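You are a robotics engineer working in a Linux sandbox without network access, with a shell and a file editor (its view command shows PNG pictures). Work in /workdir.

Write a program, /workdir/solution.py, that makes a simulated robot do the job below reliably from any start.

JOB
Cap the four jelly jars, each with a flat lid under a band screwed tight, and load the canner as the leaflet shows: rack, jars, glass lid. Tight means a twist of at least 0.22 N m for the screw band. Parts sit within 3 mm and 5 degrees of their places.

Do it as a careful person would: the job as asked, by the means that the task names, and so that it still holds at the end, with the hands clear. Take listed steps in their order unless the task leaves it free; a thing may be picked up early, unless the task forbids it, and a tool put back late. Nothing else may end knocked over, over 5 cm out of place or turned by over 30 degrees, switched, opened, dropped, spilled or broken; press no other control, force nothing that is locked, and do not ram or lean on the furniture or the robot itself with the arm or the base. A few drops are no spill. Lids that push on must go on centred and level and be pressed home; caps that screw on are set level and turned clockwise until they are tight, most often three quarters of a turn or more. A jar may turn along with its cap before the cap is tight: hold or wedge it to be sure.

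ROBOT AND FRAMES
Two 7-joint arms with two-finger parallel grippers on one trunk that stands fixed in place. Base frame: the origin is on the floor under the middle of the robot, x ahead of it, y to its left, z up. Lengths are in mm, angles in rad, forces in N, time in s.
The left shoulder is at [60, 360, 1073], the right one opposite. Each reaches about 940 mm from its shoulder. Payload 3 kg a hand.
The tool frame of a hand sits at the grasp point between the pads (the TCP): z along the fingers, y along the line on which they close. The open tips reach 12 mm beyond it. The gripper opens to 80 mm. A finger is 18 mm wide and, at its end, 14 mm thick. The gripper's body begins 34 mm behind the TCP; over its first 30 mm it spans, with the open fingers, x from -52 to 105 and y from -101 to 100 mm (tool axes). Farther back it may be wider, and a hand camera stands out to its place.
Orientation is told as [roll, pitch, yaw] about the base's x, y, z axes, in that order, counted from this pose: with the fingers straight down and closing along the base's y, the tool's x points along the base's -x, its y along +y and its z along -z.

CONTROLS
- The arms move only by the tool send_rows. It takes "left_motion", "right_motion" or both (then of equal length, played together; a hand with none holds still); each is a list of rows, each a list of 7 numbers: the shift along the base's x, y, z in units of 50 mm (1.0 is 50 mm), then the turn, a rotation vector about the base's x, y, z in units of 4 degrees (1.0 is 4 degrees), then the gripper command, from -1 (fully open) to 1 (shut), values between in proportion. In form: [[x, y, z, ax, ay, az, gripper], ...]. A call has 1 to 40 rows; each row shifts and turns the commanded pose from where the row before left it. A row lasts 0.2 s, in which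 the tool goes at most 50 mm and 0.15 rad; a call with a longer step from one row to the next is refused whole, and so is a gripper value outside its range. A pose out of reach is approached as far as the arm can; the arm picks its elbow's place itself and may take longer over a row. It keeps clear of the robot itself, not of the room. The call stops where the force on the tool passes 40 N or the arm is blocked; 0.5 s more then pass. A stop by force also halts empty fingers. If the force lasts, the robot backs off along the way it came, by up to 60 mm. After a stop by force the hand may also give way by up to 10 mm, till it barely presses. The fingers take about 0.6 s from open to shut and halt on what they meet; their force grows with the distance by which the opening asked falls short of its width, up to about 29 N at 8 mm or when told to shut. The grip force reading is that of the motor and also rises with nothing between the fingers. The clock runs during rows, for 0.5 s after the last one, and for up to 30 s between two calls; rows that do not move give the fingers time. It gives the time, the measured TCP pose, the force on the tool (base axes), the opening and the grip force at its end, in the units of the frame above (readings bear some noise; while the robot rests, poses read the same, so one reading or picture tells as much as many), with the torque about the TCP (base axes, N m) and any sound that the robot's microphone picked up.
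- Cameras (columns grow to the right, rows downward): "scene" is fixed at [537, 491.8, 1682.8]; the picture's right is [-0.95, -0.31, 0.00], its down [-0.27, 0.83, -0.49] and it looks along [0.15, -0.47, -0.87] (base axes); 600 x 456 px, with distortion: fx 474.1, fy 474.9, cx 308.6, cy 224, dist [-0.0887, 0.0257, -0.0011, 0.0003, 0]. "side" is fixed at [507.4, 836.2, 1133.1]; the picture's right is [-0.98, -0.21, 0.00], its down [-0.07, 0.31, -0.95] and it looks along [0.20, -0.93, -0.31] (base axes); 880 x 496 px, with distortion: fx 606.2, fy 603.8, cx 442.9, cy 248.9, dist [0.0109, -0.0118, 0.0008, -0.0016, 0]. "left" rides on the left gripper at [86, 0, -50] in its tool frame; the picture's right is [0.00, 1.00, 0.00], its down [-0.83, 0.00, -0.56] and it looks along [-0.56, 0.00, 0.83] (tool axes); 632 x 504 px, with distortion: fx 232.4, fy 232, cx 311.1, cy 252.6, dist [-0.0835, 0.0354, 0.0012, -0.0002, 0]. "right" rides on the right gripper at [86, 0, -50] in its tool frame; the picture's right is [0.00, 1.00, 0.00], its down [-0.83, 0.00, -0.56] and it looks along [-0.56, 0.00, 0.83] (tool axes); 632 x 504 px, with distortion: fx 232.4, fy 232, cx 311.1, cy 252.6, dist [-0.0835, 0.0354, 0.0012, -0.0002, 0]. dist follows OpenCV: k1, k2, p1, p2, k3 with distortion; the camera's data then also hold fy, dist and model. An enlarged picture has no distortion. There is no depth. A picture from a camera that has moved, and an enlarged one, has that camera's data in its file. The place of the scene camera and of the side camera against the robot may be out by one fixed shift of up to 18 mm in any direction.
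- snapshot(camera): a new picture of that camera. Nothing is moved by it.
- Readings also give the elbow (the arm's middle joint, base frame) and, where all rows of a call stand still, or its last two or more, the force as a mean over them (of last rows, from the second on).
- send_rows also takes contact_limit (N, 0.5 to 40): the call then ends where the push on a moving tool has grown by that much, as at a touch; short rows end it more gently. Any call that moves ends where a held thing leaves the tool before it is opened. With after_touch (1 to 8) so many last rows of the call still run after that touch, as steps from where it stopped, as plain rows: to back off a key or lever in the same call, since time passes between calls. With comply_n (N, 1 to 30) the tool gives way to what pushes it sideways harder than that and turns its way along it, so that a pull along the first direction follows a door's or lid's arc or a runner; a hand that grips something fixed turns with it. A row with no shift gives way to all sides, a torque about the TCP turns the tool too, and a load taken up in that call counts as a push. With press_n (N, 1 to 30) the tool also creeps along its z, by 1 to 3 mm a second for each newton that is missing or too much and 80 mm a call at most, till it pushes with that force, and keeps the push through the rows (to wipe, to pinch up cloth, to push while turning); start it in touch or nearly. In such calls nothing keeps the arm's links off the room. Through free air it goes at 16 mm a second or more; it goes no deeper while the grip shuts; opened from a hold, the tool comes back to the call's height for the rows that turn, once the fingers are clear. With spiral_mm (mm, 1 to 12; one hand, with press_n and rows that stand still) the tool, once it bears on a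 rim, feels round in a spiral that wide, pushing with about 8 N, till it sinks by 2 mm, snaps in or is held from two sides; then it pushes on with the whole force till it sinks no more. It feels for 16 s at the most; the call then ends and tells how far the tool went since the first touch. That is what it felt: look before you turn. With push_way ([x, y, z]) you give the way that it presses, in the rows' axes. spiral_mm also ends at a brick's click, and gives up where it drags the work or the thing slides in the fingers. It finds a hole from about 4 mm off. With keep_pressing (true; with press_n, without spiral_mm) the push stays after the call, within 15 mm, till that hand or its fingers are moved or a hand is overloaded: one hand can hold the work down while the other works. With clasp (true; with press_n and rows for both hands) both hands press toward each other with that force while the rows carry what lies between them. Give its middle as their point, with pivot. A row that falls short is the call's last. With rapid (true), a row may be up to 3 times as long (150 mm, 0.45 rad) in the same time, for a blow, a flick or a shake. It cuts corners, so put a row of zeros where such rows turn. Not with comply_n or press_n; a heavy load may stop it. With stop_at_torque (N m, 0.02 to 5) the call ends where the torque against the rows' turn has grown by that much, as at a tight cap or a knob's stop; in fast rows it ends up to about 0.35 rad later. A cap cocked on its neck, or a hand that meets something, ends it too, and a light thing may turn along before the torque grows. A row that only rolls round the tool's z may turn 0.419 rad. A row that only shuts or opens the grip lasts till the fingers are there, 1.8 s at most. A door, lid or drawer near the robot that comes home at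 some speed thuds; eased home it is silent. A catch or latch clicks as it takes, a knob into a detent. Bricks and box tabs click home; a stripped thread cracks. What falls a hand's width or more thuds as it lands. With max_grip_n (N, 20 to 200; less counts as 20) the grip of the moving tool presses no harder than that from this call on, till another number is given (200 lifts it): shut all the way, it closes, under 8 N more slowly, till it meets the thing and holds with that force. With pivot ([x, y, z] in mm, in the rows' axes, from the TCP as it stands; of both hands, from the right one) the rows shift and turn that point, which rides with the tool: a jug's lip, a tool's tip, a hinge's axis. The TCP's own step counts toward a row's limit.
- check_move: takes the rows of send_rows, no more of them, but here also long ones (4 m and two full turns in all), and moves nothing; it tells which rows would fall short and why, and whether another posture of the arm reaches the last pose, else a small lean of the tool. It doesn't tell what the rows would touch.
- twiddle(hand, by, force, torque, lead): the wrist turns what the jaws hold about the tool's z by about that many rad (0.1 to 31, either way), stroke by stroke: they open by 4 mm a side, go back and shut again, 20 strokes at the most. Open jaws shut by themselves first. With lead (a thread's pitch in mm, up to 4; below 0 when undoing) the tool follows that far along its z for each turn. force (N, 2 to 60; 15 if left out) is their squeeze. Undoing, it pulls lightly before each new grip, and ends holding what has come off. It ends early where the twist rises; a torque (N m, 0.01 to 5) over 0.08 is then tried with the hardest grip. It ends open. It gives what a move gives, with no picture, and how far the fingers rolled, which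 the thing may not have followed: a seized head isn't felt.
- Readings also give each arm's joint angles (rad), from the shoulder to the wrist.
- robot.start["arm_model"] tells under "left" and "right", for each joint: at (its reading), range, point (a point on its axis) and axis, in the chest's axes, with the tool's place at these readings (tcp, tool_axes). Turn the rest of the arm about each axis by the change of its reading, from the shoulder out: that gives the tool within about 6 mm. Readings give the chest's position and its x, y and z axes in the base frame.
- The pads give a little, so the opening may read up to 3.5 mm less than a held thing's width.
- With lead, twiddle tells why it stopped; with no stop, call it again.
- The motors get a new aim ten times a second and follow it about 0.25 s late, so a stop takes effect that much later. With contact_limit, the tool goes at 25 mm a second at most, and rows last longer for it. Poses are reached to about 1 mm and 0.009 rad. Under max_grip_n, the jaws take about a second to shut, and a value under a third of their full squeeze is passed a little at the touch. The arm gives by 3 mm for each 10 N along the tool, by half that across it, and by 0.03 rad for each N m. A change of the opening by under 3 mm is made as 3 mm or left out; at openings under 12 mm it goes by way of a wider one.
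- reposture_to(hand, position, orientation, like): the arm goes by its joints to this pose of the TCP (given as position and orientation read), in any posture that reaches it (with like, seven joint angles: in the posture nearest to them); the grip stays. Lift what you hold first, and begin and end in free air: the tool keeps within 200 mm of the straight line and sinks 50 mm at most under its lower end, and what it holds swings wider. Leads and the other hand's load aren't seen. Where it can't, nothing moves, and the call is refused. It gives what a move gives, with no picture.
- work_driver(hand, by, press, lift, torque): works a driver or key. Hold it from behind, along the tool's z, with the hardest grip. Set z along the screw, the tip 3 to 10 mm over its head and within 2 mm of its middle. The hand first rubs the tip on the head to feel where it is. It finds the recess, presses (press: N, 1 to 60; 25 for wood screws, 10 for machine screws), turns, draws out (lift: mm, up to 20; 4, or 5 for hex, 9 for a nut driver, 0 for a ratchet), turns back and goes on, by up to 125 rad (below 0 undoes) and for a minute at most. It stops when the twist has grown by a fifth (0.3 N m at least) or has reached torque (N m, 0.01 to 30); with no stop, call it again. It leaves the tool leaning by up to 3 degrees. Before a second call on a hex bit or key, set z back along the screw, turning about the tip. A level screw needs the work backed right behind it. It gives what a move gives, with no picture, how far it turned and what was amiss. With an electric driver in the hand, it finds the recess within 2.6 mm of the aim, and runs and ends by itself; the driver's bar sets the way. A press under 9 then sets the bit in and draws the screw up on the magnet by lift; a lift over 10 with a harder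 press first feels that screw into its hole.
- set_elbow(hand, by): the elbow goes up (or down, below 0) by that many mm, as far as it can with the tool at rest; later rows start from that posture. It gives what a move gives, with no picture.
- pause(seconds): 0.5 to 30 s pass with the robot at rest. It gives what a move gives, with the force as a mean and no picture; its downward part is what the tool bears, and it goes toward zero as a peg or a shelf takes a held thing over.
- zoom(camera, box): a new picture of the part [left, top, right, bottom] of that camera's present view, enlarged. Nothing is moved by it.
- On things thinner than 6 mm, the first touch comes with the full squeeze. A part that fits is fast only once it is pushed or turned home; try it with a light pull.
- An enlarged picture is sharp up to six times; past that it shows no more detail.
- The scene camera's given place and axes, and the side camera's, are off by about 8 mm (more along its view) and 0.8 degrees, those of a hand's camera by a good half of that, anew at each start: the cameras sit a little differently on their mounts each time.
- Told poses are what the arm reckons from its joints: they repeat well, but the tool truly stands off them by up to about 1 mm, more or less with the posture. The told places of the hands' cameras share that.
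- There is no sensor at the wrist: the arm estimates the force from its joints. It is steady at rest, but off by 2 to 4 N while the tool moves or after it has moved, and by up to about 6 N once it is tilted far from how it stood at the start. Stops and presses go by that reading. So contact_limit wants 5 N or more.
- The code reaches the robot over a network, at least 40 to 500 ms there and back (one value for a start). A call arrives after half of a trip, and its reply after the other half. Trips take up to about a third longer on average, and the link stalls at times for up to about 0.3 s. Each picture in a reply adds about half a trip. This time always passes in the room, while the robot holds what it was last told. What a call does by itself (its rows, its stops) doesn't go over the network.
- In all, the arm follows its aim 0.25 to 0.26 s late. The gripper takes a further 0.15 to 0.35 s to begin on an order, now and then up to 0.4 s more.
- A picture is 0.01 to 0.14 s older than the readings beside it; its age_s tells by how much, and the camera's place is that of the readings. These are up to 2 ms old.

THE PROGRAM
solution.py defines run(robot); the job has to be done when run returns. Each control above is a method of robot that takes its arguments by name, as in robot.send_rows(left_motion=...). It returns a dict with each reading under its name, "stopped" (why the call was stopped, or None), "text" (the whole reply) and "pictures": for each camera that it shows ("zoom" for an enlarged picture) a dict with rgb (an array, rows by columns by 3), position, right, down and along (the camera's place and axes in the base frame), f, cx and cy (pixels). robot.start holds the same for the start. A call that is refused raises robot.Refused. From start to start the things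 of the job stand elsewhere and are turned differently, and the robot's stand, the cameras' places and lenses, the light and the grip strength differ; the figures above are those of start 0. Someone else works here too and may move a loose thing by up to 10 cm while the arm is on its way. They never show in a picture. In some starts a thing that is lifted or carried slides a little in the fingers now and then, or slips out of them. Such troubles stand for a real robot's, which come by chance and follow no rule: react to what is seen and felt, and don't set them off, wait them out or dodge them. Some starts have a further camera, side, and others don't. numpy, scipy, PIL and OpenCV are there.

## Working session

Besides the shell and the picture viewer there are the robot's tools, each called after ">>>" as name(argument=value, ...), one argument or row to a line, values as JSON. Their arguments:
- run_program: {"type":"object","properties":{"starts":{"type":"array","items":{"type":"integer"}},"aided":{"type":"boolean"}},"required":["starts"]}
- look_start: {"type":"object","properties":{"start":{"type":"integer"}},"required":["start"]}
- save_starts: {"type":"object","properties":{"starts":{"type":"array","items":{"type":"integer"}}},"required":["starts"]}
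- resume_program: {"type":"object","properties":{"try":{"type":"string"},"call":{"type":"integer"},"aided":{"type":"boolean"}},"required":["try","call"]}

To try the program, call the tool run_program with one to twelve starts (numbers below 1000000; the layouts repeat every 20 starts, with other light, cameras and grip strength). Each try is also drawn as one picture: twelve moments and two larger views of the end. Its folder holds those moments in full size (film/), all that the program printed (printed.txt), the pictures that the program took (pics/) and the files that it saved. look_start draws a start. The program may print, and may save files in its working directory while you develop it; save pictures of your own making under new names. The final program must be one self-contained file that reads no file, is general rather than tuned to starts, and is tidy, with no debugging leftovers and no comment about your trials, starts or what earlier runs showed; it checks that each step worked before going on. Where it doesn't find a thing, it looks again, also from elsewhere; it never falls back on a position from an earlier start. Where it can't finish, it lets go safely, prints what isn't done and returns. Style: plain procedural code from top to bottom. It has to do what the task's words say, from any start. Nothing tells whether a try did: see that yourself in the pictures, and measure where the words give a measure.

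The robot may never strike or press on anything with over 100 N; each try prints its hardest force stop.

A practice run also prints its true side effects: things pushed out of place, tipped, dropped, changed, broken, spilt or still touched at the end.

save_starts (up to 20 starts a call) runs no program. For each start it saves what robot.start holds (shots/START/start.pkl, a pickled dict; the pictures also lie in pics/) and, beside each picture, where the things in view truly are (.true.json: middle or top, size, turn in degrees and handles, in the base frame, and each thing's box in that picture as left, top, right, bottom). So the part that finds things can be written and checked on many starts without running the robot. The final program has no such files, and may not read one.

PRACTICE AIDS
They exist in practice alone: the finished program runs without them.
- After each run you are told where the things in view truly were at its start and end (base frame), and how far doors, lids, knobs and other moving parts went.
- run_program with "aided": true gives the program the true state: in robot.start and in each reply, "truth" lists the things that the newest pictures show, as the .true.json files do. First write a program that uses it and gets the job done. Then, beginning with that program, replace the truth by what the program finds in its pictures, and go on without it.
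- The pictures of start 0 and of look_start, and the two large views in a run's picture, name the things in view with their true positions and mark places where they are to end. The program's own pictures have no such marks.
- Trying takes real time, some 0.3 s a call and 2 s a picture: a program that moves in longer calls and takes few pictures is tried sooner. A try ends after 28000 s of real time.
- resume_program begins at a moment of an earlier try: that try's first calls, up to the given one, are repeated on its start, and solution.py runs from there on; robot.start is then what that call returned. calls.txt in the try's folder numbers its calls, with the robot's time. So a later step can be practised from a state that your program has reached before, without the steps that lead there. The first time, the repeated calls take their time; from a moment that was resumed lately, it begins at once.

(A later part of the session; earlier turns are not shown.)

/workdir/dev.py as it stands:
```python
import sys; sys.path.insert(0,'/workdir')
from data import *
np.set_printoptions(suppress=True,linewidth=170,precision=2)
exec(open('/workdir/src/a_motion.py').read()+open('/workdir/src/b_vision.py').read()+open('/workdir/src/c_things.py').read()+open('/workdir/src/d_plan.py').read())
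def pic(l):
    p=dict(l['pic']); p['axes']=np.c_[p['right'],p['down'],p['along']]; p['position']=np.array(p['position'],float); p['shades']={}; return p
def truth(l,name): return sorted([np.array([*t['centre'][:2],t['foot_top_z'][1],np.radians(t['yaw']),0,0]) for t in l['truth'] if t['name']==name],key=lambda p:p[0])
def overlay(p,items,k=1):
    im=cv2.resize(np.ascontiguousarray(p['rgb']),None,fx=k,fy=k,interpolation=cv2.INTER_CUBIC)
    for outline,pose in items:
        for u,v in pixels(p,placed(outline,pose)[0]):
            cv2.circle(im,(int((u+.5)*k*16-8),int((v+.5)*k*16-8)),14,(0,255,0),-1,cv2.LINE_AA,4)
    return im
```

```bash
cd /workdir; for s in 100 109 108 119 101 102; do echo "== $s"; grep "^Setback\|^Done\|^Not\|^TINT\| SLID$" runs/026_start$s/printed.txt | cut -c1-120; grep ^TOUCH runs/026_start$s/printed.txt | awk '{k=$3; sub(/.*\//,"",k); printf "%s:%s ", substr($4,1,2), $(NF-2); c=$NF} END{print "cast",c}'; done; python3 t28.py 026 | sed 's/np.float64//g'
```

```text
== 100
Setback: the capped jar did not come along.
HELD unslid 0.34 fit 0.63 d[ 0.   1.2 -1.5] SLID
Done: the jars are capped and the canner is loaded.
fl:-0.3 ba:-0.5 ca:-0.0 fl:1.4 ba:-0.5 ca:0.5 fl:2.8 ba:-0.6 ca:0.2 op:-0.1 fl:-0.0 ba:-0.3 ca:0.5 ra:0.3 ca:0.3 ca:0.5 ca:0.6 ca:0.6 gl:1.0 cast 0.28
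== 109
HELD unslid 0.78 fit 0.88 d[0.  1.2 0. ] SLID
HELD unslid 0.30 fit 0.63 d[ 0.  -1.2  0. ] SLID
Done: the jars are capped and the canner is loaded.
fl:2.4 ba:-0.4 ca:0.4 fl:3.8 ba:-0.3 ca:0.2 op:-0.4 fl:2.8 ba:-0.6 ca:0.0 op:-0.5 fl:-0.6 ba:-0.5 ca:0.5 ra:1.2 ca:0.9 ca:0.9 ca:0.5 ca:0.7 gl:0.4 cast 0.19
== 108
Setback: the left arm was stopped on its way.
Done: the jars are capped and the canner is loaded.
fl:-0.6 ba:-0.9 ca:0.5 fl:1.7 ba:-0.8 ca:0.5 fl:1.3 ba:-0.6 ca:0.7 op:-0.8 fl:4.4 ba:-0.7 ca:0.1 ra:2.3 ra:1.8 ca:1.1 ca:0.5 ca:0.9 ca:1.1 ca:0.6 ca:0.4 gl:1.5 cast 0.24
== 119
Setback: the capped jar did not come along.
Done: the jars are capped and the canner is loaded.
fl:2.9 ba:-0.3 ca:1.1 fl:3.9 ba:-1.1 ca:0.1 fl:3.0 ba:-0.1 ca:0.4 op:-0.1 fl:4.0 ba:-0.0 ca:0.6 ra:0.1 ca:0.7 ca:0.4 ca:1.2 ca:1.0 gl:0.7 cast 0.24
== 101
Done: the jars are capped and the canner is loaded.
fl:2.8 ba:-0.8 ca:0.4 fl:2.0 ba:-0.9 ca:-0.0 fl:2.4 ba:-0.8 ca:0.9 op:0.2 fl:3.5 ba:-0.6 ca:0.2 ra:-0.0 ra:0.7 ca:0.8 ca:0.3 ca:0.6 ca:1.0 gl:1.3 cast 0.21
== 102
Done: the jars are capped and the canner is loaded.
fl:2.7 ba:0.1 ca:0.1 fl:2.8 ba:-0.4 ca:-0.0 fl:3.0 ba:-0.2 ca:0.1 op:-0.0 fl:-1.5 ba:-0.1 ca:0.3 ra:0.1 ra:0.5 ca:0.8 ca:0.8 ca:0.8 ca:0.2 ca:0.9 gl:0.3 cast 0.21
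026_start100 0.8/1.0/0.9 0.6/1.0/2.1 0.7/1.0/1.1 0.8/0.2/1.5 rack-canner [-0.9  0.4] [(-1.0), (1.0)]
026_start101 0.5/0.0/1.0 0.2/1.0/0.0 1.1/1.0/1.4 0.2/1.4/1.0 rack-canner [0.6 0.3] [(1.0), (0.0)]
026_start102 0.7/1.3/2.2 1.3/0.4/2.0 1.1/1.5/2.4 0.5/0.4/0.9 0.9/0.4/1.5 rack-canner [ 0.8 -0.3] [(1.0), (-1.0)]
026_start108 1.1/1.3/1.7 1.4/1.5/2.8 1.9/1.8/2.8 1.6/1.5/0.6 1.1/0.8/1.5 0.2/1.3/1.5 rack-canner [-1.1 -0.6] [(-1.0), (-1.0)]
026_start109 0.9/1.8/1.0 0.8/1.3/2.2 0.4/0.8/1.0 1.1/0.4/1.4 rack-canner [-0.1 -0.7] [(0.0), (0.0)]
026_start119 0.3/0.4/0.8 1.2/1.8/1.0 0.4/0.4/0.8 1.4/1.7/0.8 rack-canner [-0.3 -0. ] [(-1.0), (0.0)]
meas_vs_rack mean [ 0.35 -0.14] sd [0.56 0.68] max 1.9
meas_vs_canner mean [ 0.28 -0.29] sd [0.94 0.78] max 2.2
meas_rack-canner mean [-0.09 -0.16] sd [0.75 0.38] max 1.3
true_vs_rack mean [0.31 0.06] sd [0.74 0.82] max 1.8
true_vs_canner mean [ 0.1  -0.17] sd [1.19 0.98] max 2.8
jar_err mean [ 0.02 -0.38] sd [0.64 0.61] max 1.9
rack_err mean [-0.07 -0.17] sd [0.89 0.49] max 2.1
canner_err mean [-0.16 -0.27] sd [0.67 0.66] max 1.8
true_rack-canner mean [-0.19 -0.26] sd [0.9 0.7] max 1.4
corr 0.6989669725431602 sd diff [0.55 0.58]
```

```bash
cd /workdir && cat build.sh && ./build.sh final && wc solution.py && awk 'length>120' solution.py | wc -l && ls; ls src
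```

```text
#!/bin/bash
cd /workdir; cat src/[a-g]_*.py > solution.py
[ "$1" = final ] || cat src/z_debug.py >> solution.py
python3 -m py_compile solution.py && wc -l solution.py
1283 solution.py
 1283  7245 57551 solution.py
0
__pycache__
build.sh
cal0.npy
cal0r.npy
data.py
dev.py
fl.sh
geo.py
kin.py
lg.sh
lib0.py
lib1.py
mont.py
mounts.pkl
pics
runs
shots
solution.py
src
src_v1
src_v2
src_v3
start0
sub.py
t1.py
t10.py
t11.py
t12.py
t13.py
t14.py
t15.py
t16.py
t17.py
t18.py
t19.py
t2.py
t20.py
t21.py
t22.py
t23.py
t24.py
t25.py
t26.py
t27.py
t28.py
t29.py
t3.py
t4.py
t5.py
t6.py
t7.py
t8.py
t9.py
tools_list.py
v
a_motion.py
b_vision.py
c_things.py
d_plan.py
e_find.py
f_handle.py
g_job.py
gather.py
y_half.py
z_debug.py
```

```bash
cd /workdir && sed -n 1,420p solution.py
```

```text
"""Caps four jelly jars, then loads the canner: rack, jars, glass lid.

Things are found by fitting their outlines to the pictures of the hand cameras.
A pose is [x, y, z, yaw, tilt about x, tilt about y] in the base frame, in mm and rad.
A hand's posture is its place, its yaw, and its lean about the line on which the fingers close.
"""
import cv2
import numpy as np
from scipy.optimize import least_squares
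from scipy.spatial.transform import Rotation

# ---------------------------------------------------------------- moving the arms

SHOULDER = {"left": np.array([60., 360., 1073.]), "right": np.array([60., -360., 1073.])}
WRIST_RANGE = {"left": (-3.45, 1.85), "right": (-1.85, 3.45)}
PARK = {"left": np.array([520., 400., 1020.]), "right": np.array([520., -350., 1020.])}
FINGERS_DOWN = np.diag([-1., 1., -1.])
UP = np.array([0., 0., 1.])
CAMERA_PLACE = np.array([86., 0., -50.])
CAMERA_AXES = np.array([[0, 1, 0], [-0.827, 0, -0.562], [-0.562, 0, 0.827]]).T
state = {}


class Setback(Exception):
    """A step did not work; the robot has to look again before it goes on."""


def call(control, **arguments):
    reply = getattr(state["robot"], control)(**arguments)
    state["readings"].update(reply)
    return reply


def reading(hand, name):
    return np.array(state["readings"][f"{hand}_{name}"], float)


def heading(yaw):
    return np.array([np.cos(yaw), np.sin(yaw), 0.])


def tool_axes(yaw, lean):
    return Rotation.from_euler("xyz", [0, -lean, yaw]).as_matrix() @ FINGERS_DOWN


def bearing(hand, place):
    way = place[:2] - SHOULDER[hand][:2]
    return np.arctan2(way[1], way[0])


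def tool(hand):
    axes = Rotation.from_euler("xyz", reading(hand, "orientation")).as_matrix() @ FINGERS_DOWN
    return reading(hand, "position"), axes


def posture(hand):
    """The place, yaw and lean that the hand is aimed at."""
    place, axes = state["aim"][hand]
    middle = bearing(hand, place) + np.mean(WRIST_RANGE[hand])
    yaw = middle + (np.arctan2(-axes[0, 1], axes[1, 1]) - middle + np.pi) % (2 * np.pi) - np.pi
    return place, yaw, np.arctan2(axes[:, 2] @ heading(yaw), -axes[2, 2])


def spare_reach(hand, place, yaw, lean):
    """How much farther the arm could stretch, in mm."""
    fingers = np.sin(lean) * heading(yaw) - np.cos(lean) * UP
    way = place - 207 * fingers - SHOULDER[hand]
    along = way @ fingers
    return 710 - np.hypot(np.linalg.norm(way - along * fingers) - 88, along)


def drawn_in(hand, place, yaw, lean):
    """The place, or the nearest one toward the shoulder that the arm reaches."""
    return place + min(0., spare_reach(hand, place, yaw, lean) + 4) * heading(bearing(hand, place))


def correct_aim(hand, fully):
    """Draws the reckoned aim toward the measured pose; only partly where the gap is mere scatter."""
    (place, axes), (measured, measured_axes) = state["aim"][hand], tool(hand)
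    spin = Rotation.from_matrix(measured_axes @ axes.T).as_rotvec()
    share = 1. if fully or np.linalg.norm(measured - place) > 2.5 or np.linalg.norm(spin) > 0.03 else 0.45
    state["aim"][hand] = place + share * (measured - place), Rotation.from_rotvec(share * spin).as_matrix() @ axes


def move(hand, place=None, yaw=None, lean=None, step=30., turn=0.13, pressing=False, **options):
    """Moves straight to a posture, bending inward where the line leaves the reach. False if it was stopped."""
    start, yaw0, lean0 = posture(hand)
    place = start if place is None else np.array(place, float)
    yaw, lean = yaw0 if yaw is None else yaw, lean0 if lean is None else lean
    count = int(np.ceil(max(1, np.linalg.norm(place - start) / step, np.hypot(yaw - yaw0, lean - lean0) / turn)))
    grip = 1 - state["opening"][hand] / 40
    (here, axes), rows = state["aim"][hand], []
    for share in np.arange(1, count + 1) / count:
        angles = yaw0 + share * (yaw - yaw0), lean0 + share * (lean - lean0)
        there = drawn_in(hand, start + share * (place - start), *angles)
        spin = Rotation.from_matrix(tool_axes(*angles) @ axes.T).as_rotvec(degrees=True)
        rows.append([*((there - here) / 50).tolist(), *(spin / 4).tolist(), grip])
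        here, axes = there, tool_axes(*angles)
    rows.append([0.] * 6 + [grip])
    for first in range(0, len(rows), 40):
        if call("send_rows", **{hand + "_motion": rows[first:first + 40]}, **options)["stopped"]:
            correct_aim(hand, True)
            return False
    state["aim"][hand] = here, axes
    if not pressing:
        correct_aim(hand, False)
    return True


def go(hand, place, yaw=None, lean=None, **options):
    """A move through free air that has to arrive."""
    for _ in range(3):
        if not move(hand, place, yaw, lean, **options):
            raise Setback(f"the {hand} arm was stopped on its way")
        if np.linalg.norm(place - reading(hand, "position")) < 3:
            return
    raise Setback(f"the {hand} arm fell short of its goal")


def set_opening(hand, opening, force=200):
    state["opening"][hand] = opening
    call("send_rows", **{hand + "_motion": [[0.] * 6 + [1 - opening / 40]]}, max_grip_n=force)


# ---------------------------------------------------------------- fitting outlines to pictures

def circle(radius, z=0., middle=(0., 0.), count=60):
    """An outline: each row is a point and the level normal of the edge there."""
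    turn = np.arange(count) * 2 * np.pi / count
    c, s = np.cos(turn), np.sin(turn)
    return np.c_[middle[0] + radius * c, middle[1] + radius * s, z + 0 * c, c, s]


def bar(start, end, z, count):
    way = np.subtract(end, start) / np.linalg.norm(np.subtract(end, start))
    return np.c_[np.linspace(start, end, count), np.tile([z, way[1], -way[0]], (count, 1))]


def frame_of(pose):
    return Rotation.from_euler("zxy", pose[3:6]).as_matrix()


def placed(outline, pose):
    axes = frame_of(pose)
    return pose[:3] + outline[:, :3] @ axes.T, outline[:, 3:] @ axes[:, :2].T


def pixels(picture, points):
    """Where points of the room show in the picture."""
    focal = np.array([picture["f"], picture.get("fy", picture["f"])])
    k1, k2, p1, p2, k3 = picture.get("dist", np.zeros(5))
    local = (points - picture["position"]) @ picture["axes"]
    depth = np.maximum(local[..., 2], 1.)
    x, y = local[..., 0] / depth, local[..., 1] / depth
    r2 = x * x + y * y
    bend = 1 + r2 * (k1 + r2 * (k2 + r2 * k3))
    u = x * bend + 2 * p1 * x * y + p2 * (r2 + 2 * x * x)
    v = y * bend + 2 * p2 * x * y + p1 * (r2 + 2 * y * y)
    return np.clip(np.stack([u, v], -1) * focal + [picture["cx"], picture["cy"]], -1e4, 1e4)


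def mounted(picture, mount):
    """The picture with its camera's place and axes corrected for how it sits on its mount."""
    axes = Rotation.from_matrix(picture["axes"]).as_matrix()
    return dict(picture, position=picture["position"] + axes @ mount[:3],
                axes=axes @ Rotation.from_rotvec(mount[3:] / 100).as_matrix())


def pixel_size(picture, place):
    return max((place[:3] - picture["position"]) @ picture["axes"][:, 2], 30.) / picture["f"]


def sample(picture, points, blur):
    """The log colours that the picture shows at these points of the room."""
    blur = round(blur, 1)
    if blur not in picture["shades"]:
        picture["shades"][blur] = np.log(cv2.GaussianBlur(picture["rgb"].astype(np.float32), (0, 0), blur) + 25)
    at = pixels(picture, points).astype(np.float32)
    return cv2.remap(picture["shades"][blur], at[..., 0], at[..., 1], cv2.INTER_LINEAR, borderValue=(np.nan,) * 3)


def edge_field(picture, middle, plane, size, cell):
    """The edges that the picture shows on a plane, as complex numbers of twice their direction."""
    steps = np.arange(-size, size + 1) * cell
    grid = np.stack(np.meshgrid(steps, steps, indexing="ij"), -1)
    flat = sample(picture, middle + grid @ plane[:, :2].T, max(0.6, 0.6 * cell / pixel_size(picture, middle)))
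    slope = np.nan_to_num(np.gradient(flat, axis=0)) + 1j * np.nan_to_num(np.gradient(flat, axis=1))
    return (slope ** 2).sum(-1) / ((abs(slope) ** 2).sum(-1) + 0.002)


def score_maps(picture, outline, middle, plane, span, cell, yaws):
    """How well the outline fits at each yaw and at each cell around the middle."""
    half = int(np.ceil(span / cell))
    size = half + int(np.hypot(outline[:, 0], outline[:, 1]).max() / cell) + 2
    maps = np.zeros((len(yaws), 2 * half + 1, 2 * half + 1))
    for z in np.unique(outline[:, 2]):
        field = edge_field(picture, middle + z * plane[:, 2], plane, size, cell)
        for total, yaw in zip(maps, yaws):
            points, normals = placed(outline[outline[:, 2] == z], np.array([0, 0, 0, yaw, 0, 0]))
            for (i, j), way in zip(np.rint(points[:, :2] / cell).astype(int) + size - half, normals @ [1, -1j, 0]):
                total += (field[i:i + 2 * half + 1, j:j + 2 * half + 1] * way ** 2).real
    return maps / len(outline)


def matches(pictures, outline, guess, span, cell, rises=(0.,), turns=(0.,), count=1):
    """The best poses on a grid around the guess, with their scores."""
    yaws, plane = guess[3] + np.array(turns), frame_of(guess * [1, 1, 1, 0, 1, 1])
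    maps = np.array([[score_maps(p, outline, guess[:3] + rise * plane[:, 2], plane, span, cell, yaws) for rise in rises]
                     for p in pictures])
    maps = np.sort(maps, 0)[-2:].mean(0)
    half, found = maps.shape[-1] // 2, []
    rows, columns = np.indices(maps.shape[2:])
    for _ in range(count):
        k, n, i, j = np.unravel_index(maps.argmax(), maps.shape)
        place = guess[:3] + plane @ [(i - half) * cell, (j - half) * cell, rises[k]]
        found.append((np.r_[place, yaws[n], guess[4:]], maps[k, n, i, j]))
        maps[..., np.hypot(rows - i, columns - j) * cell < 35] = -1
    return found


def edge_rays(picture, points, normals, window):
    """Sight lines to the nearest clear edge beside each point, and which of them were found."""
    steps = np.linspace(-window, window, 33)
    lines = sample(picture, points[:, None] + steps[:, None] * normals[:, None], 0.9)
    slope = np.linalg.norm(np.gradient(lines, steps, axis=1), axis=2)
    seen = np.isfinite(slope).all(1)
    slope = np.nan_to_num(slope)
    peaks = (slope[:, 1:-1] >= slope[:, :-2]) & (slope[:, 1:-1] > slope[:, 2:])
    best = (peaks * slope[:, 1:-1] * np.exp(-(steps[1:-1] / window) ** 2)).argmax(1) + 1
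    before, top, after = (slope[np.arange(len(best)), best + d] for d in (-1, 0, 1))
    shift = steps[best] + window / 16 * np.clip(0.5 * (after - before) / (2 * top - before - after + 1e-9), -0.5, 0.5)
    rays = points + shift[:, None] * normals - picture["position"]
    good = seen & peaks.any(1) & (top * pixel_size(picture, points.mean(0)) > 0.012)
    return rays / np.linalg.norm(rays, axis=1, keepdims=True), good


def edge_gaps(picture, outline, pose, rays):
    points, normals = placed(outline, pose)
    across = np.cross(rays, np.cross(frame_of(pose)[:, 2], normals))
    return ((points - picture["position"]) * across).sum(1) / np.linalg.norm(across, axis=1)


def refine(pictures, outline, pose, free, window):
    """Fits the free values of a pose to the edges; also gives the share of the outline that lies on one."""
    pose, free = pose.copy(), list(free)
    grain = max(pixel_size(p, pose) for p in pictures)
    slack = np.array([20, 20, 20, 0.5, 0.3, 0.3])[free]
    for window in np.maximum(window * np.array([1, 0.7, 0.5, 0.4]), 2.5 * grain):
        edges = [edge_rays(p, *placed(outline, pose), window) for p in pictures]
        start = pose[free]

        def gaps(values):
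            pose[free] = values
            return np.concatenate([edge_gaps(p, outline, pose, rays)[good] for p, (rays, good) in zip(pictures, edges)]
                                  + [(values - start) / slack])
        result = least_squares(gaps, start, loss="cauchy", f_scale=window / 5, x_scale=slack)
        pose[free] = result.x
    return pose, np.sum(abs(result.fun[:-len(free)]) < 0.15 + 0.6 * grain) / (len(outline) * len(pictures))


def sight_lines(picture, marks, radius, guess):
    """The direction, in the camera's axes, of each round mark of a flat pattern."""
    outline = np.vstack([circle(radius, 0, mark, 20) for mark in marks])
    pose, _ = matches([picture], outline, guess, 30, 1.2, np.arange(-20, 21, 2.5), np.arange(-2, 3) * 0.02)[0]
    pose, _ = refine([picture], outline, pose, range(6), 3.)
    lines = []
    for number, mark in enumerate(marks):
        middle = np.r_[pose[:3] + frame_of(pose)[:, :2] @ mark, 0, 0, 0]
        middle, support = refine([picture], circle(radius, count=40), middle, [0, 1], 2.)
        if support > 0.6:
            lines.append((picture, number, (middle[:3] - picture["position"]) @ picture["axes"]))
    return lines


def solve_mount(lines, marks, guess):
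    """The camera's shift and turn that make the sight lines to each mark meet, and how far they still miss."""
    def misses(values):
        spots = np.c_[values[7:].reshape(-1, 2), np.full(len(marks), values[6])]
        cameras = [mounted(picture, values[:6]) for picture, _, _ in lines]
        return np.array([np.cross((spots[number] - camera["position"]) @ camera["axes"], way / np.linalg.norm(way))
                         for camera, (_, number, way) in zip(cameras, lines)])
    start = np.r_[np.zeros(6), guess[2], (guess[:2] + marks @ frame_of(guess)[:2, :2].T).ravel()]
    weight = np.r_[[0.02] * 3, [0.1] * 3, 0.01, np.full(2 * len(marks), 0.001)]
    values = start
    for scale in (2., 0.2):
        values = least_squares(lambda v: np.r_[misses(v).ravel(), (v - start) * weight], values,
                               loss="soft_l1", f_scale=scale).x
    return values, np.linalg.norm(misses(values), axis=1)


# ---------------------------------------------------------------- the things of the job

POCKETS = np.array([[40., 40.], [40., -40.], [-40., 40.], [-40., -40.]])
HOLES = np.array([radius * heading(k * np.pi / 2)[:2] for k in range(4) for radius in (45, 62, 79)])
BAND = np.r_[circle(20.3), circle(27.9)]
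TRAY = np.vstack([bar((-145, y), (145, y), 0, 24) for y in (-127.5, -124.7, 124.7, 127.5)]
                 + [bar((x, -107), (x, 107), 0, 18) for x in (-165, -162.2, 162.2, 165)])
RACK = np.vstack([circle(93.6)] + [circle(3.9, 0, hole, 8) for hole in HOLES]
                 + [circle(30.2, 11, pocket, 14) for pocket in POCKETS])
HANDLES = np.vstack([bar((s * x, -16), (s * x, 16), -18, 8) for s in (-1, 1) for x in (128.5, 136.3)]
                    + [bar((s * 108, t * y), (s * 122, t * (y - 1)), -18, 4)
                       for s in (-1, 1) for t in (-1, 1) for y in (22.5, 30)])

# A thing's pose is the middle of its main outline. sides: edges that show only toward the camera.
# tints: (radius, z, colour). solids: upright tubes (x, inner radius, outer radius, top).
# level: the height of the pose on the table or tray; depth: how far the thing reaches below it.
# grip: the height of the TCP over the pose; width and opening: of the fingers on it and around it.
KINDS = {
    "flat lid": dict(
        outline=circle(24.3), tints=[(21.5, 0, "gold")], solids=[(0, 0, 24.3, 0)],
        level=766, depth=3, grip=8.3, width=48.5, opening=58),
    "band": dict(
        outline=BAND, sides=circle(27.9, -14), tints=[(24, 0, "grey")], solids=[(0, 0, 28, 0)],
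        level=768, depth=14, grip=2., width=55.7, opening=63),
    "open jar": dict(
        outline=np.r_[circle(21.3), circle(24.4), circle(21.3, -6.5, count=30)], sides=circle(25.5, -55.4),
        tints=[(9, -6.5, "red")], solids=[(0, 0, 28, 0)],
        level=814, depth=60, grip=1., width=49., opening=62),
    "lidded jar": dict(
        outline=circle(24.3), sides=circle(25.5, -56.9), tints=[(22.3, 0, "gold")], solids=[(0, 0, 28, 0)],
        level=815.5, depth=61.5, grip=1., width=49., opening=62),
    "capped jar": dict(
        outline=BAND, sides=np.r_[circle(27.9, -14), circle(25.5, -58)],
        tints=[(24, 0, "grey"), (12, -1, "gold")], solids=[(0, 0, 28, 0)],
        level=819, depth=62.6, grip=0., width=55.7, opening=63),
    "tray": dict(
        outline=TRAY, tints=[], solids=[(x, 0, 18, 2.5) for x in (-120, -40, 40, 120)],
        level=760.5, depth=10.5),
    "rack": dict(
        outline=RACK, tints=[], solids=[(0, 0, 94, 12), (0, 0, 9, 82)],
        level=752, depth=2, grip=76., width=18., opening=44),
    "canner": dict(
        outline=np.r_[circle(101.7, count=80), circle(98.7, count=80), HANDLES],
        tints=[], solids=[(0, 98.7, 102, 0), (120, 0, 18, -13), (-120, 0, 18, -13)],
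        level=850, depth=100),
    "glass lid": dict(
        outline=np.r_[circle(104.8, count=90), circle(93.7, count=50), circle(15.9, 30, count=30)],
        tints=[], solids=[(0, 0, 105, 10), (0, 0, 16, 34)],
        level=759, depth=9, grip=30., width=32., opening=60),
}
JARS = ("open jar", "lidded jar", "capped jar")
TRAY_GOODS = ("flat lid", "band") + JARS
ANGULAR = ("tray", "rack", "canner")


def things(*kinds):
    return [thing for thing in state["things"] if thing["kind"] in kinds]


def forget(thing):
    state["things"] = [other for other in state["things"] if other is not thing]


def is_held(thing):
    return any(thing is held for held in state["held"].values())


def size_of(kind):
    return np.hypot(*KINDS[kind]["outline"][:, :2].T).max()


def apart(one, other):
    return np.linalg.norm(one[:2] - other[:2])


def upright(place, yaw=0.):
    return np.r_[place[:3], yaw, 0., 0.]


def solids(skip=None):
    """What stands in the room, as upright tubes: x, y, inner radius, outer radius, top."""
    found = [(*(thing["pose"][:2] + out * heading(thing["pose"][3])[:2]), inner, outer, thing["pose"][2] + top)
             for thing in state["things"] if thing is not skip and not is_held(thing)
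             for out, inner, outer, top in KINDS[thing["kind"]]["solids"]]
    return np.array(found, float).reshape(-1, 5)


def ground(place):
    """The height of the tray's floor, or of the table beside the tray."""
    tray = things("tray")[0]["pose"]
    x, y, _ = abs((place[:3] - tray[:3]) @ frame_of(tray))
    return tray[2] - (6.5 if x < 165 and y < 127.5 else 10.5)


def seat(thing):
    """The pose in which the rack or the glass lid belongs."""
    canner = things("canner")[0]["pose"]
    if thing["kind"] == "glass lid":
        return upright(canner[:3] + 2 * UP)
    quarters = np.round((thing["pose"][3] - canner[3]) / (np.pi / 2))
    return upright(canner[:3] - 94 * UP, canner[3] + quarters * np.pi / 2)


def pockets():
    """The poses in which the capped jars belong, reckoned half from the rack and half from the canner."""
    rack = things("rack")[0]
    spots = np.c_[POCKETS, np.tile([KINDS["capped jar"]["depth"], 0, 0], (4, 1))]
    return [upright(spot) for spot in placed(spots, (rack["pose"] + seat(rack)) / 2)[0]]


def in_canner(pose):
    return any(apart(pose, canner["pose"]) < 95 for canner in things("canner"))


def photograph(hand, place, radius):
    """An enlarged picture of what lies within the radius around the place."""
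    here, axes = tool(hand)
    camera = dict(state["robot"].start["pictures"][hand], position=here + axes @ CAMERA_PLACE, axes=axes @ CAMERA_AXES)
    around = place[:3] + np.r_[circle(radius, -8), circle(radius, 8)][:, :3]
    corners = pixels(mounted(camera, state["mount"][hand]), around)
    size = np.array(camera["rgb"].shape[1::-1])
    low = np.clip(corners.min(0), 0, size - 100)
    box = np.r_[low, np.clip(corners.max(0), low + 100, size)].astype(int).tolist()
    picture = call("zoom", camera=hand, box=box)["pictures"]["zoom"]
    picture = dict(picture, position=np.array(picture["position"], float), shades={}, cast=state["cast"][hand],
                   axes=np.c_[picture["right"], picture["down"], picture["along"]])
    return mounted(picture, state["mount"][hand])


def hues(picture, points):
```

```bash
cd /workdir && sed -n 420,860p solution.py
```

```text
def hues(picture, points):
    """How red and how yellow the picture is at these points; not numbers if it does not show them."""
    colours = sample(picture, points[None], 0.8)[0]
    colours = colours[np.isfinite(colours).all(1)]
    red, green, blue = np.median(colours, 0) if len(colours) else np.full(3, np.nan)
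    return red - 2 * green + blue, green - blue


def tint(picture, points):
    """The colour at these points, judged against the cast that bare metal has in this camera's pictures."""
    redness, yellowness = hues(picture, points)
    if np.isnan(redness):
        return None
    return "red" if redness > 0.25 else "gold" if yellowness > picture["cast"] + 0.22 else "grey"


def tints_fit(pictures, kind, pose):
    """Whether the colours at this pose are those of the kind."""
    picture = min(pictures, key=lambda p: apart(p["position"], pose))
    return all(tint(picture, placed(circle(radius, z), pose)[0]) == wanted
               for radius, z, wanted in KINDS[kind]["tints"])


def open_to_view(picture, thing):
    """The part of a thing's outline that lies in the picture and is hidden by nothing else."""
    outline = KINDS[thing["kind"]]["outline"]
    points = placed(outline, thing["pose"])[0]
    at = pixels(picture, points)
    seen = ((at > 0) & (at < picture["rgb"].shape[1::-1])).all(1)
    rays = points[:, None] + np.linspace(0.03, 1, 100)[:, None] * (picture["position"] - points)[:, None]
    for x, y, inner, outer, top in solids(thing):
        radius = np.hypot(rays[..., 0] - x, rays[..., 1] - y)
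        seen &= ~((radius > inner - 1) & (radius < outer + 1) & (rays[..., 2] < top)).any(1)
    for hand, held in state["held"].items():
        if held is not None:
            way = rays - reading(hand, "position") - tool(hand)[1] @ held["offset"]
            inside = np.hypot(way[..., 0], way[..., 1]) < size_of(held["kind"]) + 1
            seen &= ~(inside & (way[..., 2] < 2) & (way[..., 2] > -KINDS[held["kind"]]["depth"] - 2)).any(1)
    return outline[seen]


def cell_for(kind):
    return 0.6 if kind in TRAY_GOODS else 1.2


def fit(picture, kind, outline, guess, span, rise, tilts=()):
    """The pose of a thing near the guess, and how well the picture bears it out, from 0 to 1."""
    if len(outline) < 20:
        return guess, 0.
    cell, rises = cell_for(kind), np.arange(-rise, rise + 0.1, 1.5)
    turns = np.arange(-4, 5) * 0.02 if kind in ANGULAR else (0.,)
    tries = [matches([picture], outline, np.r_[guess[:4], tilt], span, cell, rises, turns)[0]
             for tilt in [(0., 0.), *tilts]]
    free = [0, 1, 2] + [3] * (kind in ANGULAR) + [4, 5] * bool(tilts)
    pose, _ = refine([picture], outline, max(tries, key=lambda entry: entry[1])[0], free, 2.5 * cell)
    return pose, matches([picture], outline, pose, cell, cell)[0][1]


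# ---------------------------------------------------------------- choosing grips and viewpoints

YAWS = np.arange(-4.3, 4.3, 0.07)
LEANS = np.radians(np.arange(-20, 25, 2.))
AMPLE_ROOM = 4.


def hand_points(opening):
    """Points on the side of the hand that faces the work, in the tool frame."""
    fingers = [(x, side * (opening / 2 + out), z) for side in (-1, 1) for x in (-9.5, 0, 9.5)
               for out, z in ((0, 11.7), (5, 11.7), (10, 11.7), (14, 11.7), (18, 0), (22, -12), (26, -23), (26, -34))]
    body = [(x, y, z) for y in range(-100, 101, 4) for x, z in ((-18, -34), (18, -34), (-32, -56), (32, -56))]
    bump = [(x, y, -45) for x in range(-52, -29, 4) for y in (-20, 0, 20)]
    camera = [(x, y, -48) for x in range(69, 106, 4) for y in (-16, 0, 16)]
    return np.array(fingers + body + bump + camera, float)


def within_reach(hand, place, yaw, lean):
    low, high = WRIST_RANGE[hand]
    return low < yaw - bearing(hand, place) < high and spare_reach(hand, place, yaw, lean) > 0


def clearances(place, lean, opening, skip):
    """For each yaw, the least gap between the hand and what stands around the place."""
    local = hand_points(opening) @ tool_axes(0., lean).T
    flat = (local @ [1, 1j, 0]) * np.exp(1j * YAWS)[:, None] + place @ [1, 1j, 0]
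    z = place[2] + local[:, 2]
    tray = things("tray")[0]["pose"]
    spot = (flat - tray[:3] @ [1, 1j, 0]) * np.exp(-1j * tray[3])
    beside_rim = abs(np.maximum(abs(spot.real) - 163.5, abs(spot.imag) - 126)) - 1.6
    before_leaflet = np.maximum(tray[0] + 170 + 0.55 * (z - tray[2]) - flat.real, 1.)
    gaps = np.minimum(np.maximum(beside_rim, z - tray[2] - 2.5), before_leaflet)
    for x, y, inner, outer, top in solids(skip):
        distance = apart(np.array([x, y]), place)
        if distance < outer + 130 and top > z.min() - 10 and (distance > 10 or inner > 0):
            radius = abs(flat - x - 1j * y)
            gaps = np.minimum(gaps, np.maximum(np.maximum(inner - radius, radius - outer), z - top))
    return gaps.min(1)


def room(hand, place, lean, opening, skip):
    """The clearance for each yaw in which the arm reaches the place and can lift from it."""
    reachable = np.array([within_reach(hand, place, yaw, lean) and within_reach(hand, np.r_[place[:2], 945.], yaw, lean)
                          for yaw in YAWS])
    if not reachable.any():
        return np.full(len(YAWS), -99.)
    return np.where(reachable, np.minimum(clearances(place, lean, opening, skip), AMPLE_ROOM), -99.)


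def best_yaw(rooms, near):
    return YAWS[np.argmax(rooms - 0.25 * abs(YAWS - near))]


def plan(hand, thing, goal):
    """The grip that leaves most room both at the thing and at its goal, upright and deep if it can be."""
    kind = KINDS[thing["kind"]]
    best = dict(merit=-np.inf)
    higher = (0., 2.5, 5.) if thing["kind"] in JARS else (0.,)
    grips = [(10 * abs(lean) + 0.2 * extra, lean, kind["grip"] + extra) for lean in LEANS for extra in higher]
    for cost, lean, grip in sorted(grips):
        if AMPLE_ROOM - cost < best["merit"]:
            break
        putting = room(hand, goal[:3] + grip * UP, lean, kind["width"] + 5, thing)
        if putting.max() - cost > best["merit"]:
            taking = room(hand, thing["pose"][:3] + grip * UP, lean, kind["opening"], thing)
            if thing["kind"] in ANGULAR:
                taking = np.minimum(taking, np.interp(YAWS + goal[3] - thing["pose"][3], YAWS, putting))
            gap = min(taking.max(), putting.max())
            if gap - cost > best["merit"]:
                best = dict(merit=gap - cost, gap=gap, grip=grip, lean=lean, yaw=best_yaw(taking, posture(hand)[1]))
    return best


def safe_height(hand):
    """The height of the TCP at which the hand and its load clear everything on the table."""
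    held = state["held"][hand]
    hang = 12. if held is None else max(12., held["offset"][2] + KINDS[held["kind"]]["depth"])
    return solids()[:, 4].max(initial=KINDS["canner"]["level"]) + hang + 16


def travel(hand, place, yaw, lean):
    """Rises to a safe height and goes over the place."""
    (here, *angles), level = posture(hand), safe_height(hand)
    if here[2] < level - 3:
        go(hand, drawn_in(hand, np.r_[here[:2], level], *angles), step=20)
    go(hand, drawn_in(hand, np.r_[place[:2], max(place[2], level)], yaw, lean), yaw, lean)


def park(hand):
    if np.linalg.norm(posture(hand)[0] - PARK[hand]) > 5:
        travel(hand, PARK[hand], 0., 0. if state["held"][hand] is None else posture(hand)[2])


def view(hand, place, radius, back, height, yaw=None, lean=0.):
    """Photographs the place from that far back and that high, or from as near to that as the arm reaches."""
    _, yaw_now, lean_now = posture(hand)
    yaw = yaw_now if yaw is None else yaw
    lean = lean if state["held"][hand] is None else lean_now
    level = safe_height(hand)
    viewpoints = [(extra / 25 + abs(turn - yaw), extra, turn) for extra in range(0, 300, 10) for turn in YAWS]
    for _, extra, turn in sorted(viewpoints):
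        spot = place[:3] - (back + extra) * heading(turn) + height * UP - tool_axes(turn, lean) @ CAMERA_PLACE
        spot[2] = max(spot[2], level)
        if within_reach(hand, spot, turn, lean):
            travel(hand, spot, turn, lean)
            return photograph(hand, place, radius)
    raise Setback("no viewpoint is within reach")


# ---------------------------------------------------------------- finding things

# Where to search first: the middle of a part of the table, and how far around it.
SEARCH_AREAS = {"tray": ((740., 230.), 130), "canner": ((730., -20.), 200),
                "rack": ((730., -230.), 260), "glass lid": ((780., -330.), 230)}
SEARCH_VIEWS = ((0., 140, 320), (1.3, 140, 300), (-1.3, 140, 300), (0.6, 200, 330), (-0.6, 60, 330))
CALIBRATION_VIEWS = ((1.7, 0., 20, 180), (1.0, 0.3, 130, 200), (0., 0., 120, 180), (-1.0, -0.2, 40, 260),
                     (-1.8, 0.2, 150, 190), (-2.8, 0., 70, 190))


def search(hand, kind):
    """Finds the tray, canner, rack or glass lid: around where it last was, else all over its part of the table."""
    outline, level = KINDS[kind]["outline"], KINDS[kind]["level"]
    middle, span = SEARCH_AREAS[kind]
    areas = [(upright(np.r_[middle, level]), span)]
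    for known in things(kind):
        areas.insert(0, (upright(np.r_[known["pose"][:2], level], known["pose"][3]), 130))
        if known.get("carried"):
            areas.insert(0, (seat(known), 30))
    turns = np.arange(-0.78, 0.79, 0.06) if kind in ANGULAR else (0.,)
    for yaw, back, height in SEARCH_VIEWS:
        fits = []
        for guess, span in areas:
            picture = view(hand, np.r_[guess[:2], 760.], span + size_of(kind), min(back, span), height, yaw)
            for rough, _ in matches([picture], outline, guess, span, 2.5, (-12, -6, 0, 6, 12), turns, count=3):
                fits.append(fit(picture, kind, outline, rough, 8, 8))
                if fits[-1][1] > 0.72:
                    return fits[-1][0]
        pose, score = max(fits, key=lambda entry: entry[1])
        if score > 0.55:
            return pose
    raise Setback(f"the {kind} was not found")


def refresh(hand, kind):
    """Searches for the one thing of a kind, unless a hand holds it, and gives its record."""
    if not things(kind):
        state["things"].append(dict(kind=kind, pose=search(hand, kind)))
    elif not is_held(things(kind)[0]):
        things(kind)[0]["pose"] = search(hand, kind)
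    return things(kind)[0]


def locate(hand, thing):
    """Measures a thing's pose from close by."""
    kind = thing["kind"]
    back, height = (12, 120) if kind in TRAY_GOODS else (35, 280) if kind == "rack" else (60, 210)
    for swing in (0., 1.):
        yaw = posture(hand)[1]
        yaw -= swing * np.sign(yaw - np.mean(WRIST_RANGE[hand]))
        picture = view(hand, thing["pose"], size_of(kind) + 22, back, height, yaw)
        pose, score = fit(picture, kind, open_to_view(picture, thing), thing["pose"], 14, 9)
        if score > 0.5 and tints_fit([picture], kind, pose):
            thing["pose"] = pose
            return pose
    raise Setback(f"the {kind} is not where it was")


def check_unmoved(hand, thing):
    """A last look, from where the hand is, before it goes down to a thing."""
    picture = photograph(hand, thing["pose"], size_of(thing["kind"]) + 12)
    outline = open_to_view(picture, thing)
    cell = cell_for(thing["kind"])
    if len(outline) >= 30 and matches([picture], outline, thing["pose"], 2.4, cell, (-2, 0, 2))[0][1] < 0.47:
        raise Setback(f"the {thing['kind']} has moved")


def spot_goods(pictures, kinds, middle, span, rises=(-12, -8, -4, 0, 4)):
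    """The lids, bands or jars that the pictures show around the middle."""
    seen = []
    for kind in kinds:
        guess = upright(np.r_[middle[:2], KINDS[kind]["level"]])
        for pose, score in matches(pictures, KINDS[kind]["outline"], guess, span, 1.7, rises, count=12):
            if score > 0.5 and tints_fit(pictures, kind, pose):
                seen.append((score, kind, pose))
    goods = []
    for _, kind, pose in sorted(seen, key=lambda entry: -entry[0]):
        if all(apart(pose, other["pose"]) > 35 for other in goods):
            goods.append(dict(kind=kind, pose=pose))
    return goods


def calibrate(hand, marks, radius, guess):
    """Works out the camera's mount and colour cast from views of round marks on metal; False if they disagree."""
    side = 1 if hand == "left" else -1
    reach = np.linalg.norm(marks, axis=1).max() + radius + 25
    metal = placed(np.vstack([circle(radius + 10, 0, mark, 20) for mark in marks]), guess)[0]
    lines, casts = [], []
    for yaw, lean, back, height in CALIBRATION_VIEWS:
        picture = view(hand, guess, reach, back, height, side * yaw, lean)
        seen = sight_lines(picture, marks, radius, guess)
        if len(seen) < len(marks) / 2:
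            return False
        lines += seen
        casts.append(hues(picture, metal)[1])
    values, misses = solve_mount(lines, marks, guess)
    if np.percentile(misses, 80) > 0.8:
        return False
    state["mount"][hand], state["cast"][hand] = values[:6], np.median(casts)
    return True


def calibrate_left():
    """Calibrates the left camera on the flat lids, and its height on the nearest of them."""
    middle, level = np.array(SEARCH_AREAS["tray"][0]), KINDS["flat lid"]["level"]
    for yaw in (-1.3, 1.3, 0., -0.6):
        picture = view("left", np.r_[middle, level], 300, 120, 290, yaw)
        lids = spot_goods([picture], ["flat lid"], middle, 270, (-12, -6, 0, 6, 12))[:4]
        if len(lids) >= 3:
            rays = np.array([lid["pose"][:3] for lid in lids]) - picture["position"]
            marks = (picture["position"] + rays * (level - picture["position"][2]) / rays[:, 2:])[:, :2]
            if calibrate("left", marks - marks.mean(0), 24.3, upright(np.r_[marks.mean(0), level])):
                lid = dict(kind="flat lid", pose=upright(np.r_[min(marks, key=lambda mark: mark[0]), level]))
                state["mount"]["left"][:3] += np.clip(locate("left", lid)[2] - level, -3, 3) * CAMERA_AXES[2]
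                return
    raise Setback("the left camera could not be calibrated")


def calibrate_right():
    """Calibrates the right camera on the holes of the rack."""
    for _ in range(3):
        if calibrate("right", HOLES, 3.9, search("right", "rack")):
            return
    raise Setback("the right camera could not be calibrated")


def is_confirmed(thing):
    try:
        locate("left", thing)
    except Setback:
        return False
    return True


def adds_up(goods):
    """Whether these lids, bands and jars make four sets."""
    count = {kind: sum(thing["kind"] == kind for thing in goods) for kind in TRAY_GOODS}
    return (sum(count[kind] for kind in JARS) == 4 and count["flat lid"] == count["open jar"]
            and count["band"] == count["open jar"] + count["lidded jar"])


def take_stock():
    """Lists the lids, bands and jars anew; while they do not add up, it looks from other sides, then from close by."""
    tray, canner = refresh("left", "tray"), things("canner")[0]
    held = [thing for thing in things(*TRAY_GOODS) if is_held(thing)]
    for turn in (0., 0.5, -0.5):
        pictures = [view("left", tray["pose"], 300, 115, 280, yaw + turn) for yaw in (1.3, 0., -1.3)]
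        goods = [new for new in spot_goods(pictures, TRAY_GOODS, tray["pose"], 270) if not in_canner(new["pose"])]
        if things("rack"):
            inside = [view("left", canner["pose"][:3] - 31 * UP, 110, 40, 200, yaw + turn) for yaw in (-1.3, 0.)]
            goods += spot_goods(inside, ["capped jar"], canner["pose"], 75, (-4, 0, 4, 8, 12))
        if adds_up(goods + held):
            break
    outline = KINDS["tray"]["outline"]
    guess = upright(np.r_[tray["pose"][:2], KINDS["tray"]["level"]], tray["pose"][3])
    guess, _ = matches(pictures, outline, guess, 15, 1.2, turns=np.arange(-2, 3) * 0.015)[0]
    tray["pose"], _ = refine(pictures, outline, guess, (0, 1, 3), 2.)
    tight = [jar for jar in things("capped jar") if jar.get("tight")]
    state["things"] = [thing for thing in state["things"] if thing["kind"] not in TRAY_GOODS] + goods + held
    if not adds_up(goods + held):
        for thing in goods:
            if not is_confirmed(thing):
                forget(thing)
    all_tight = adds_up(things(*TRAY_GOODS)) and len(tight) >= len(things("capped jar"))
    for jar in things("capped jar"):
        jar.setdefault("tight", all_tight or any(apart(old["pose"], jar["pose"]) < 15 for old in tight))


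# ---------------------------------------------------------------- picking up and putting down

def lower(hand, place, yaw, lean, beyond=0.):
    """Goes down slowly to the place, or that far beyond it; gives the height over it of a touch, or None."""
    for gap, step in ((12., 5.), (4., 4.), (-beyond, 2.)):
        if posture(hand)[0][2] > place[2] + gap + 1:
            if not move(hand, place + gap * UP, yaw, lean, step=step, contact_limit=8):
                return reading(hand, "position")[2] - place[2]
    return None


def holds(hand, kind):
    return abs(reading(hand, "width") - KINDS[kind]["width"] + 1) < 3.5 and reading(hand, "gripper_force") > 8


def shut(hand, kind):
    if kind == "flat lid":
        set_opening(hand, KINDS[kind]["width"] - 9, 20)
    else:
        set_opening(hand, 0)
    if not holds(hand, kind):
        raise Setback(f"the {hand} hand missed the {kind}")


def let_go(hand, opening):
    set_opening(hand, opening)
    state["held"][hand] = None
    move(hand, posture(hand)[0] + 25 * UP, step=8)


def hover_over(hand, place, yaw, lean, height):
    """Goes over the place and down to that height, slowly, in case something unseen is in the way."""
    travel(hand, place, yaw, lean)
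    if posture(hand)[0][2] > place[2] + height + 5:
        go(hand, place + height * UP, yaw, lean, step=10, contact_limit=10)


def take_hold(hand, thing, grip, yaw, lean):
    place = thing["pose"][:3] + grip * UP
    state["opening"][hand] = KINDS[thing["kind"]]["opening"]
    hover_over(hand, place, yaw, lean, 40)
    check_unmoved(hand, thing)
    if (lower(hand, place, yaw, lean) or 0.) > 3:
        raise Setback(f"something is in the way of the {thing['kind']}")
    shut(hand, thing["kind"])


def note_grasp(hand, pose):
    """Notes how the thing at this pose sits in the hand, and the lean that holds it level."""
    (here, axes), (_, yaw, lean) = tool(hand), posture(hand)
    state["held"][hand].update(offset=(pose[:3] - here) @ axes * [1, 0, 1], twist=pose[3] - yaw,
                               lean=lean + frame_of(pose)[:, 2] @ heading(yaw))


def pick(hand, thing, goal):
    """Lifts a thing in a grip that also suits its goal."""
    if state["held"][hand] is thing:
        return
    put_back(hand)
    locate(hand, thing)
    way = plan(hand, thing, goal)
    if way["gap"] < 0:
        raise Setback(f"there is no room to grip the {thing['kind']}")
    take_hold(hand, thing, way["grip"], way["yaw"], way["lean"])
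    state["held"][hand], thing["setbacks"] = thing, 0
    note_grasp(hand, thing["pose"])
    if not move(hand, posture(hand)[0] + 15 * UP, step=5) or not holds(hand, thing["kind"]):
        raise Setback(f"the {thing['kind']} did not come along")


def has_slid(hand):
    """Looks at the held thing; if it has slid or tilted in the fingers, notes how it sits now."""
    thing = state["held"][hand]
    name, kind = thing["kind"], KINDS[thing["kind"]]
    (here, axes), yaw = tool(hand), posture(hand)[1]
    guess = upright(here + axes @ thing["offset"], yaw + thing["twist"])
    picture = photograph(hand, guess, size_of(name) + (30 if name in JARS else 14))
    sides = kind.get("sides", kind["outline"][:0])
    outline = np.r_[kind["outline"], sides[placed(sides, guess)[1] @ heading(yaw) < -0.6]]
    tilts = [angle * heading(yaw + np.pi / 2)[:2] for angle in (-0.3, -0.2, -0.1, 0.1, 0.2, 0.3)]
    pose, score = fit(picture, name, outline, guess, 12, 9, tilts)
    unslid = matches([picture], outline, guess, 1.2, cell_for(name), (-1.5, 0, 1.5))[0][1]
    if not holds(hand, name) or max(score, unslid) < 0.4:
        raise Setback(f"the {name} is not in the {hand} hand as it should be")
    if score > unslid + 0.1:
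        note_grasp(hand, pose)
    return score > unslid + 0.1


def room_at(hand, goal):
    thing = state["held"][hand]
    return room(hand, goal[:3] + thing["offset"][2] * UP, thing["lean"], KINDS[thing["kind"]]["width"] + 5, thing)


def bring_down(hand, goal, base, hover=35.):
    """Lowers the held thing to the goal, on or in the base, until it bears; gives its height over the goal."""
    thing = state["held"][hand]
    name = thing["kind"]
    for look in range(4):
        rooms, lean = room_at(hand, goal), thing["lean"]
        if rooms.max() < -0.5:
            raise Setback(f"there is no room to set the {name} down")
        yaw = goal[3] - thing["twist"] if name in ANGULAR else best_yaw(rooms, posture(hand)[1])
        place = goal[:3] - tool_axes(yaw, lean) @ thing["offset"]
        hover_over(hand, place, yaw, lean, hover)
        if look == 3 or not has_slid(hand):
```

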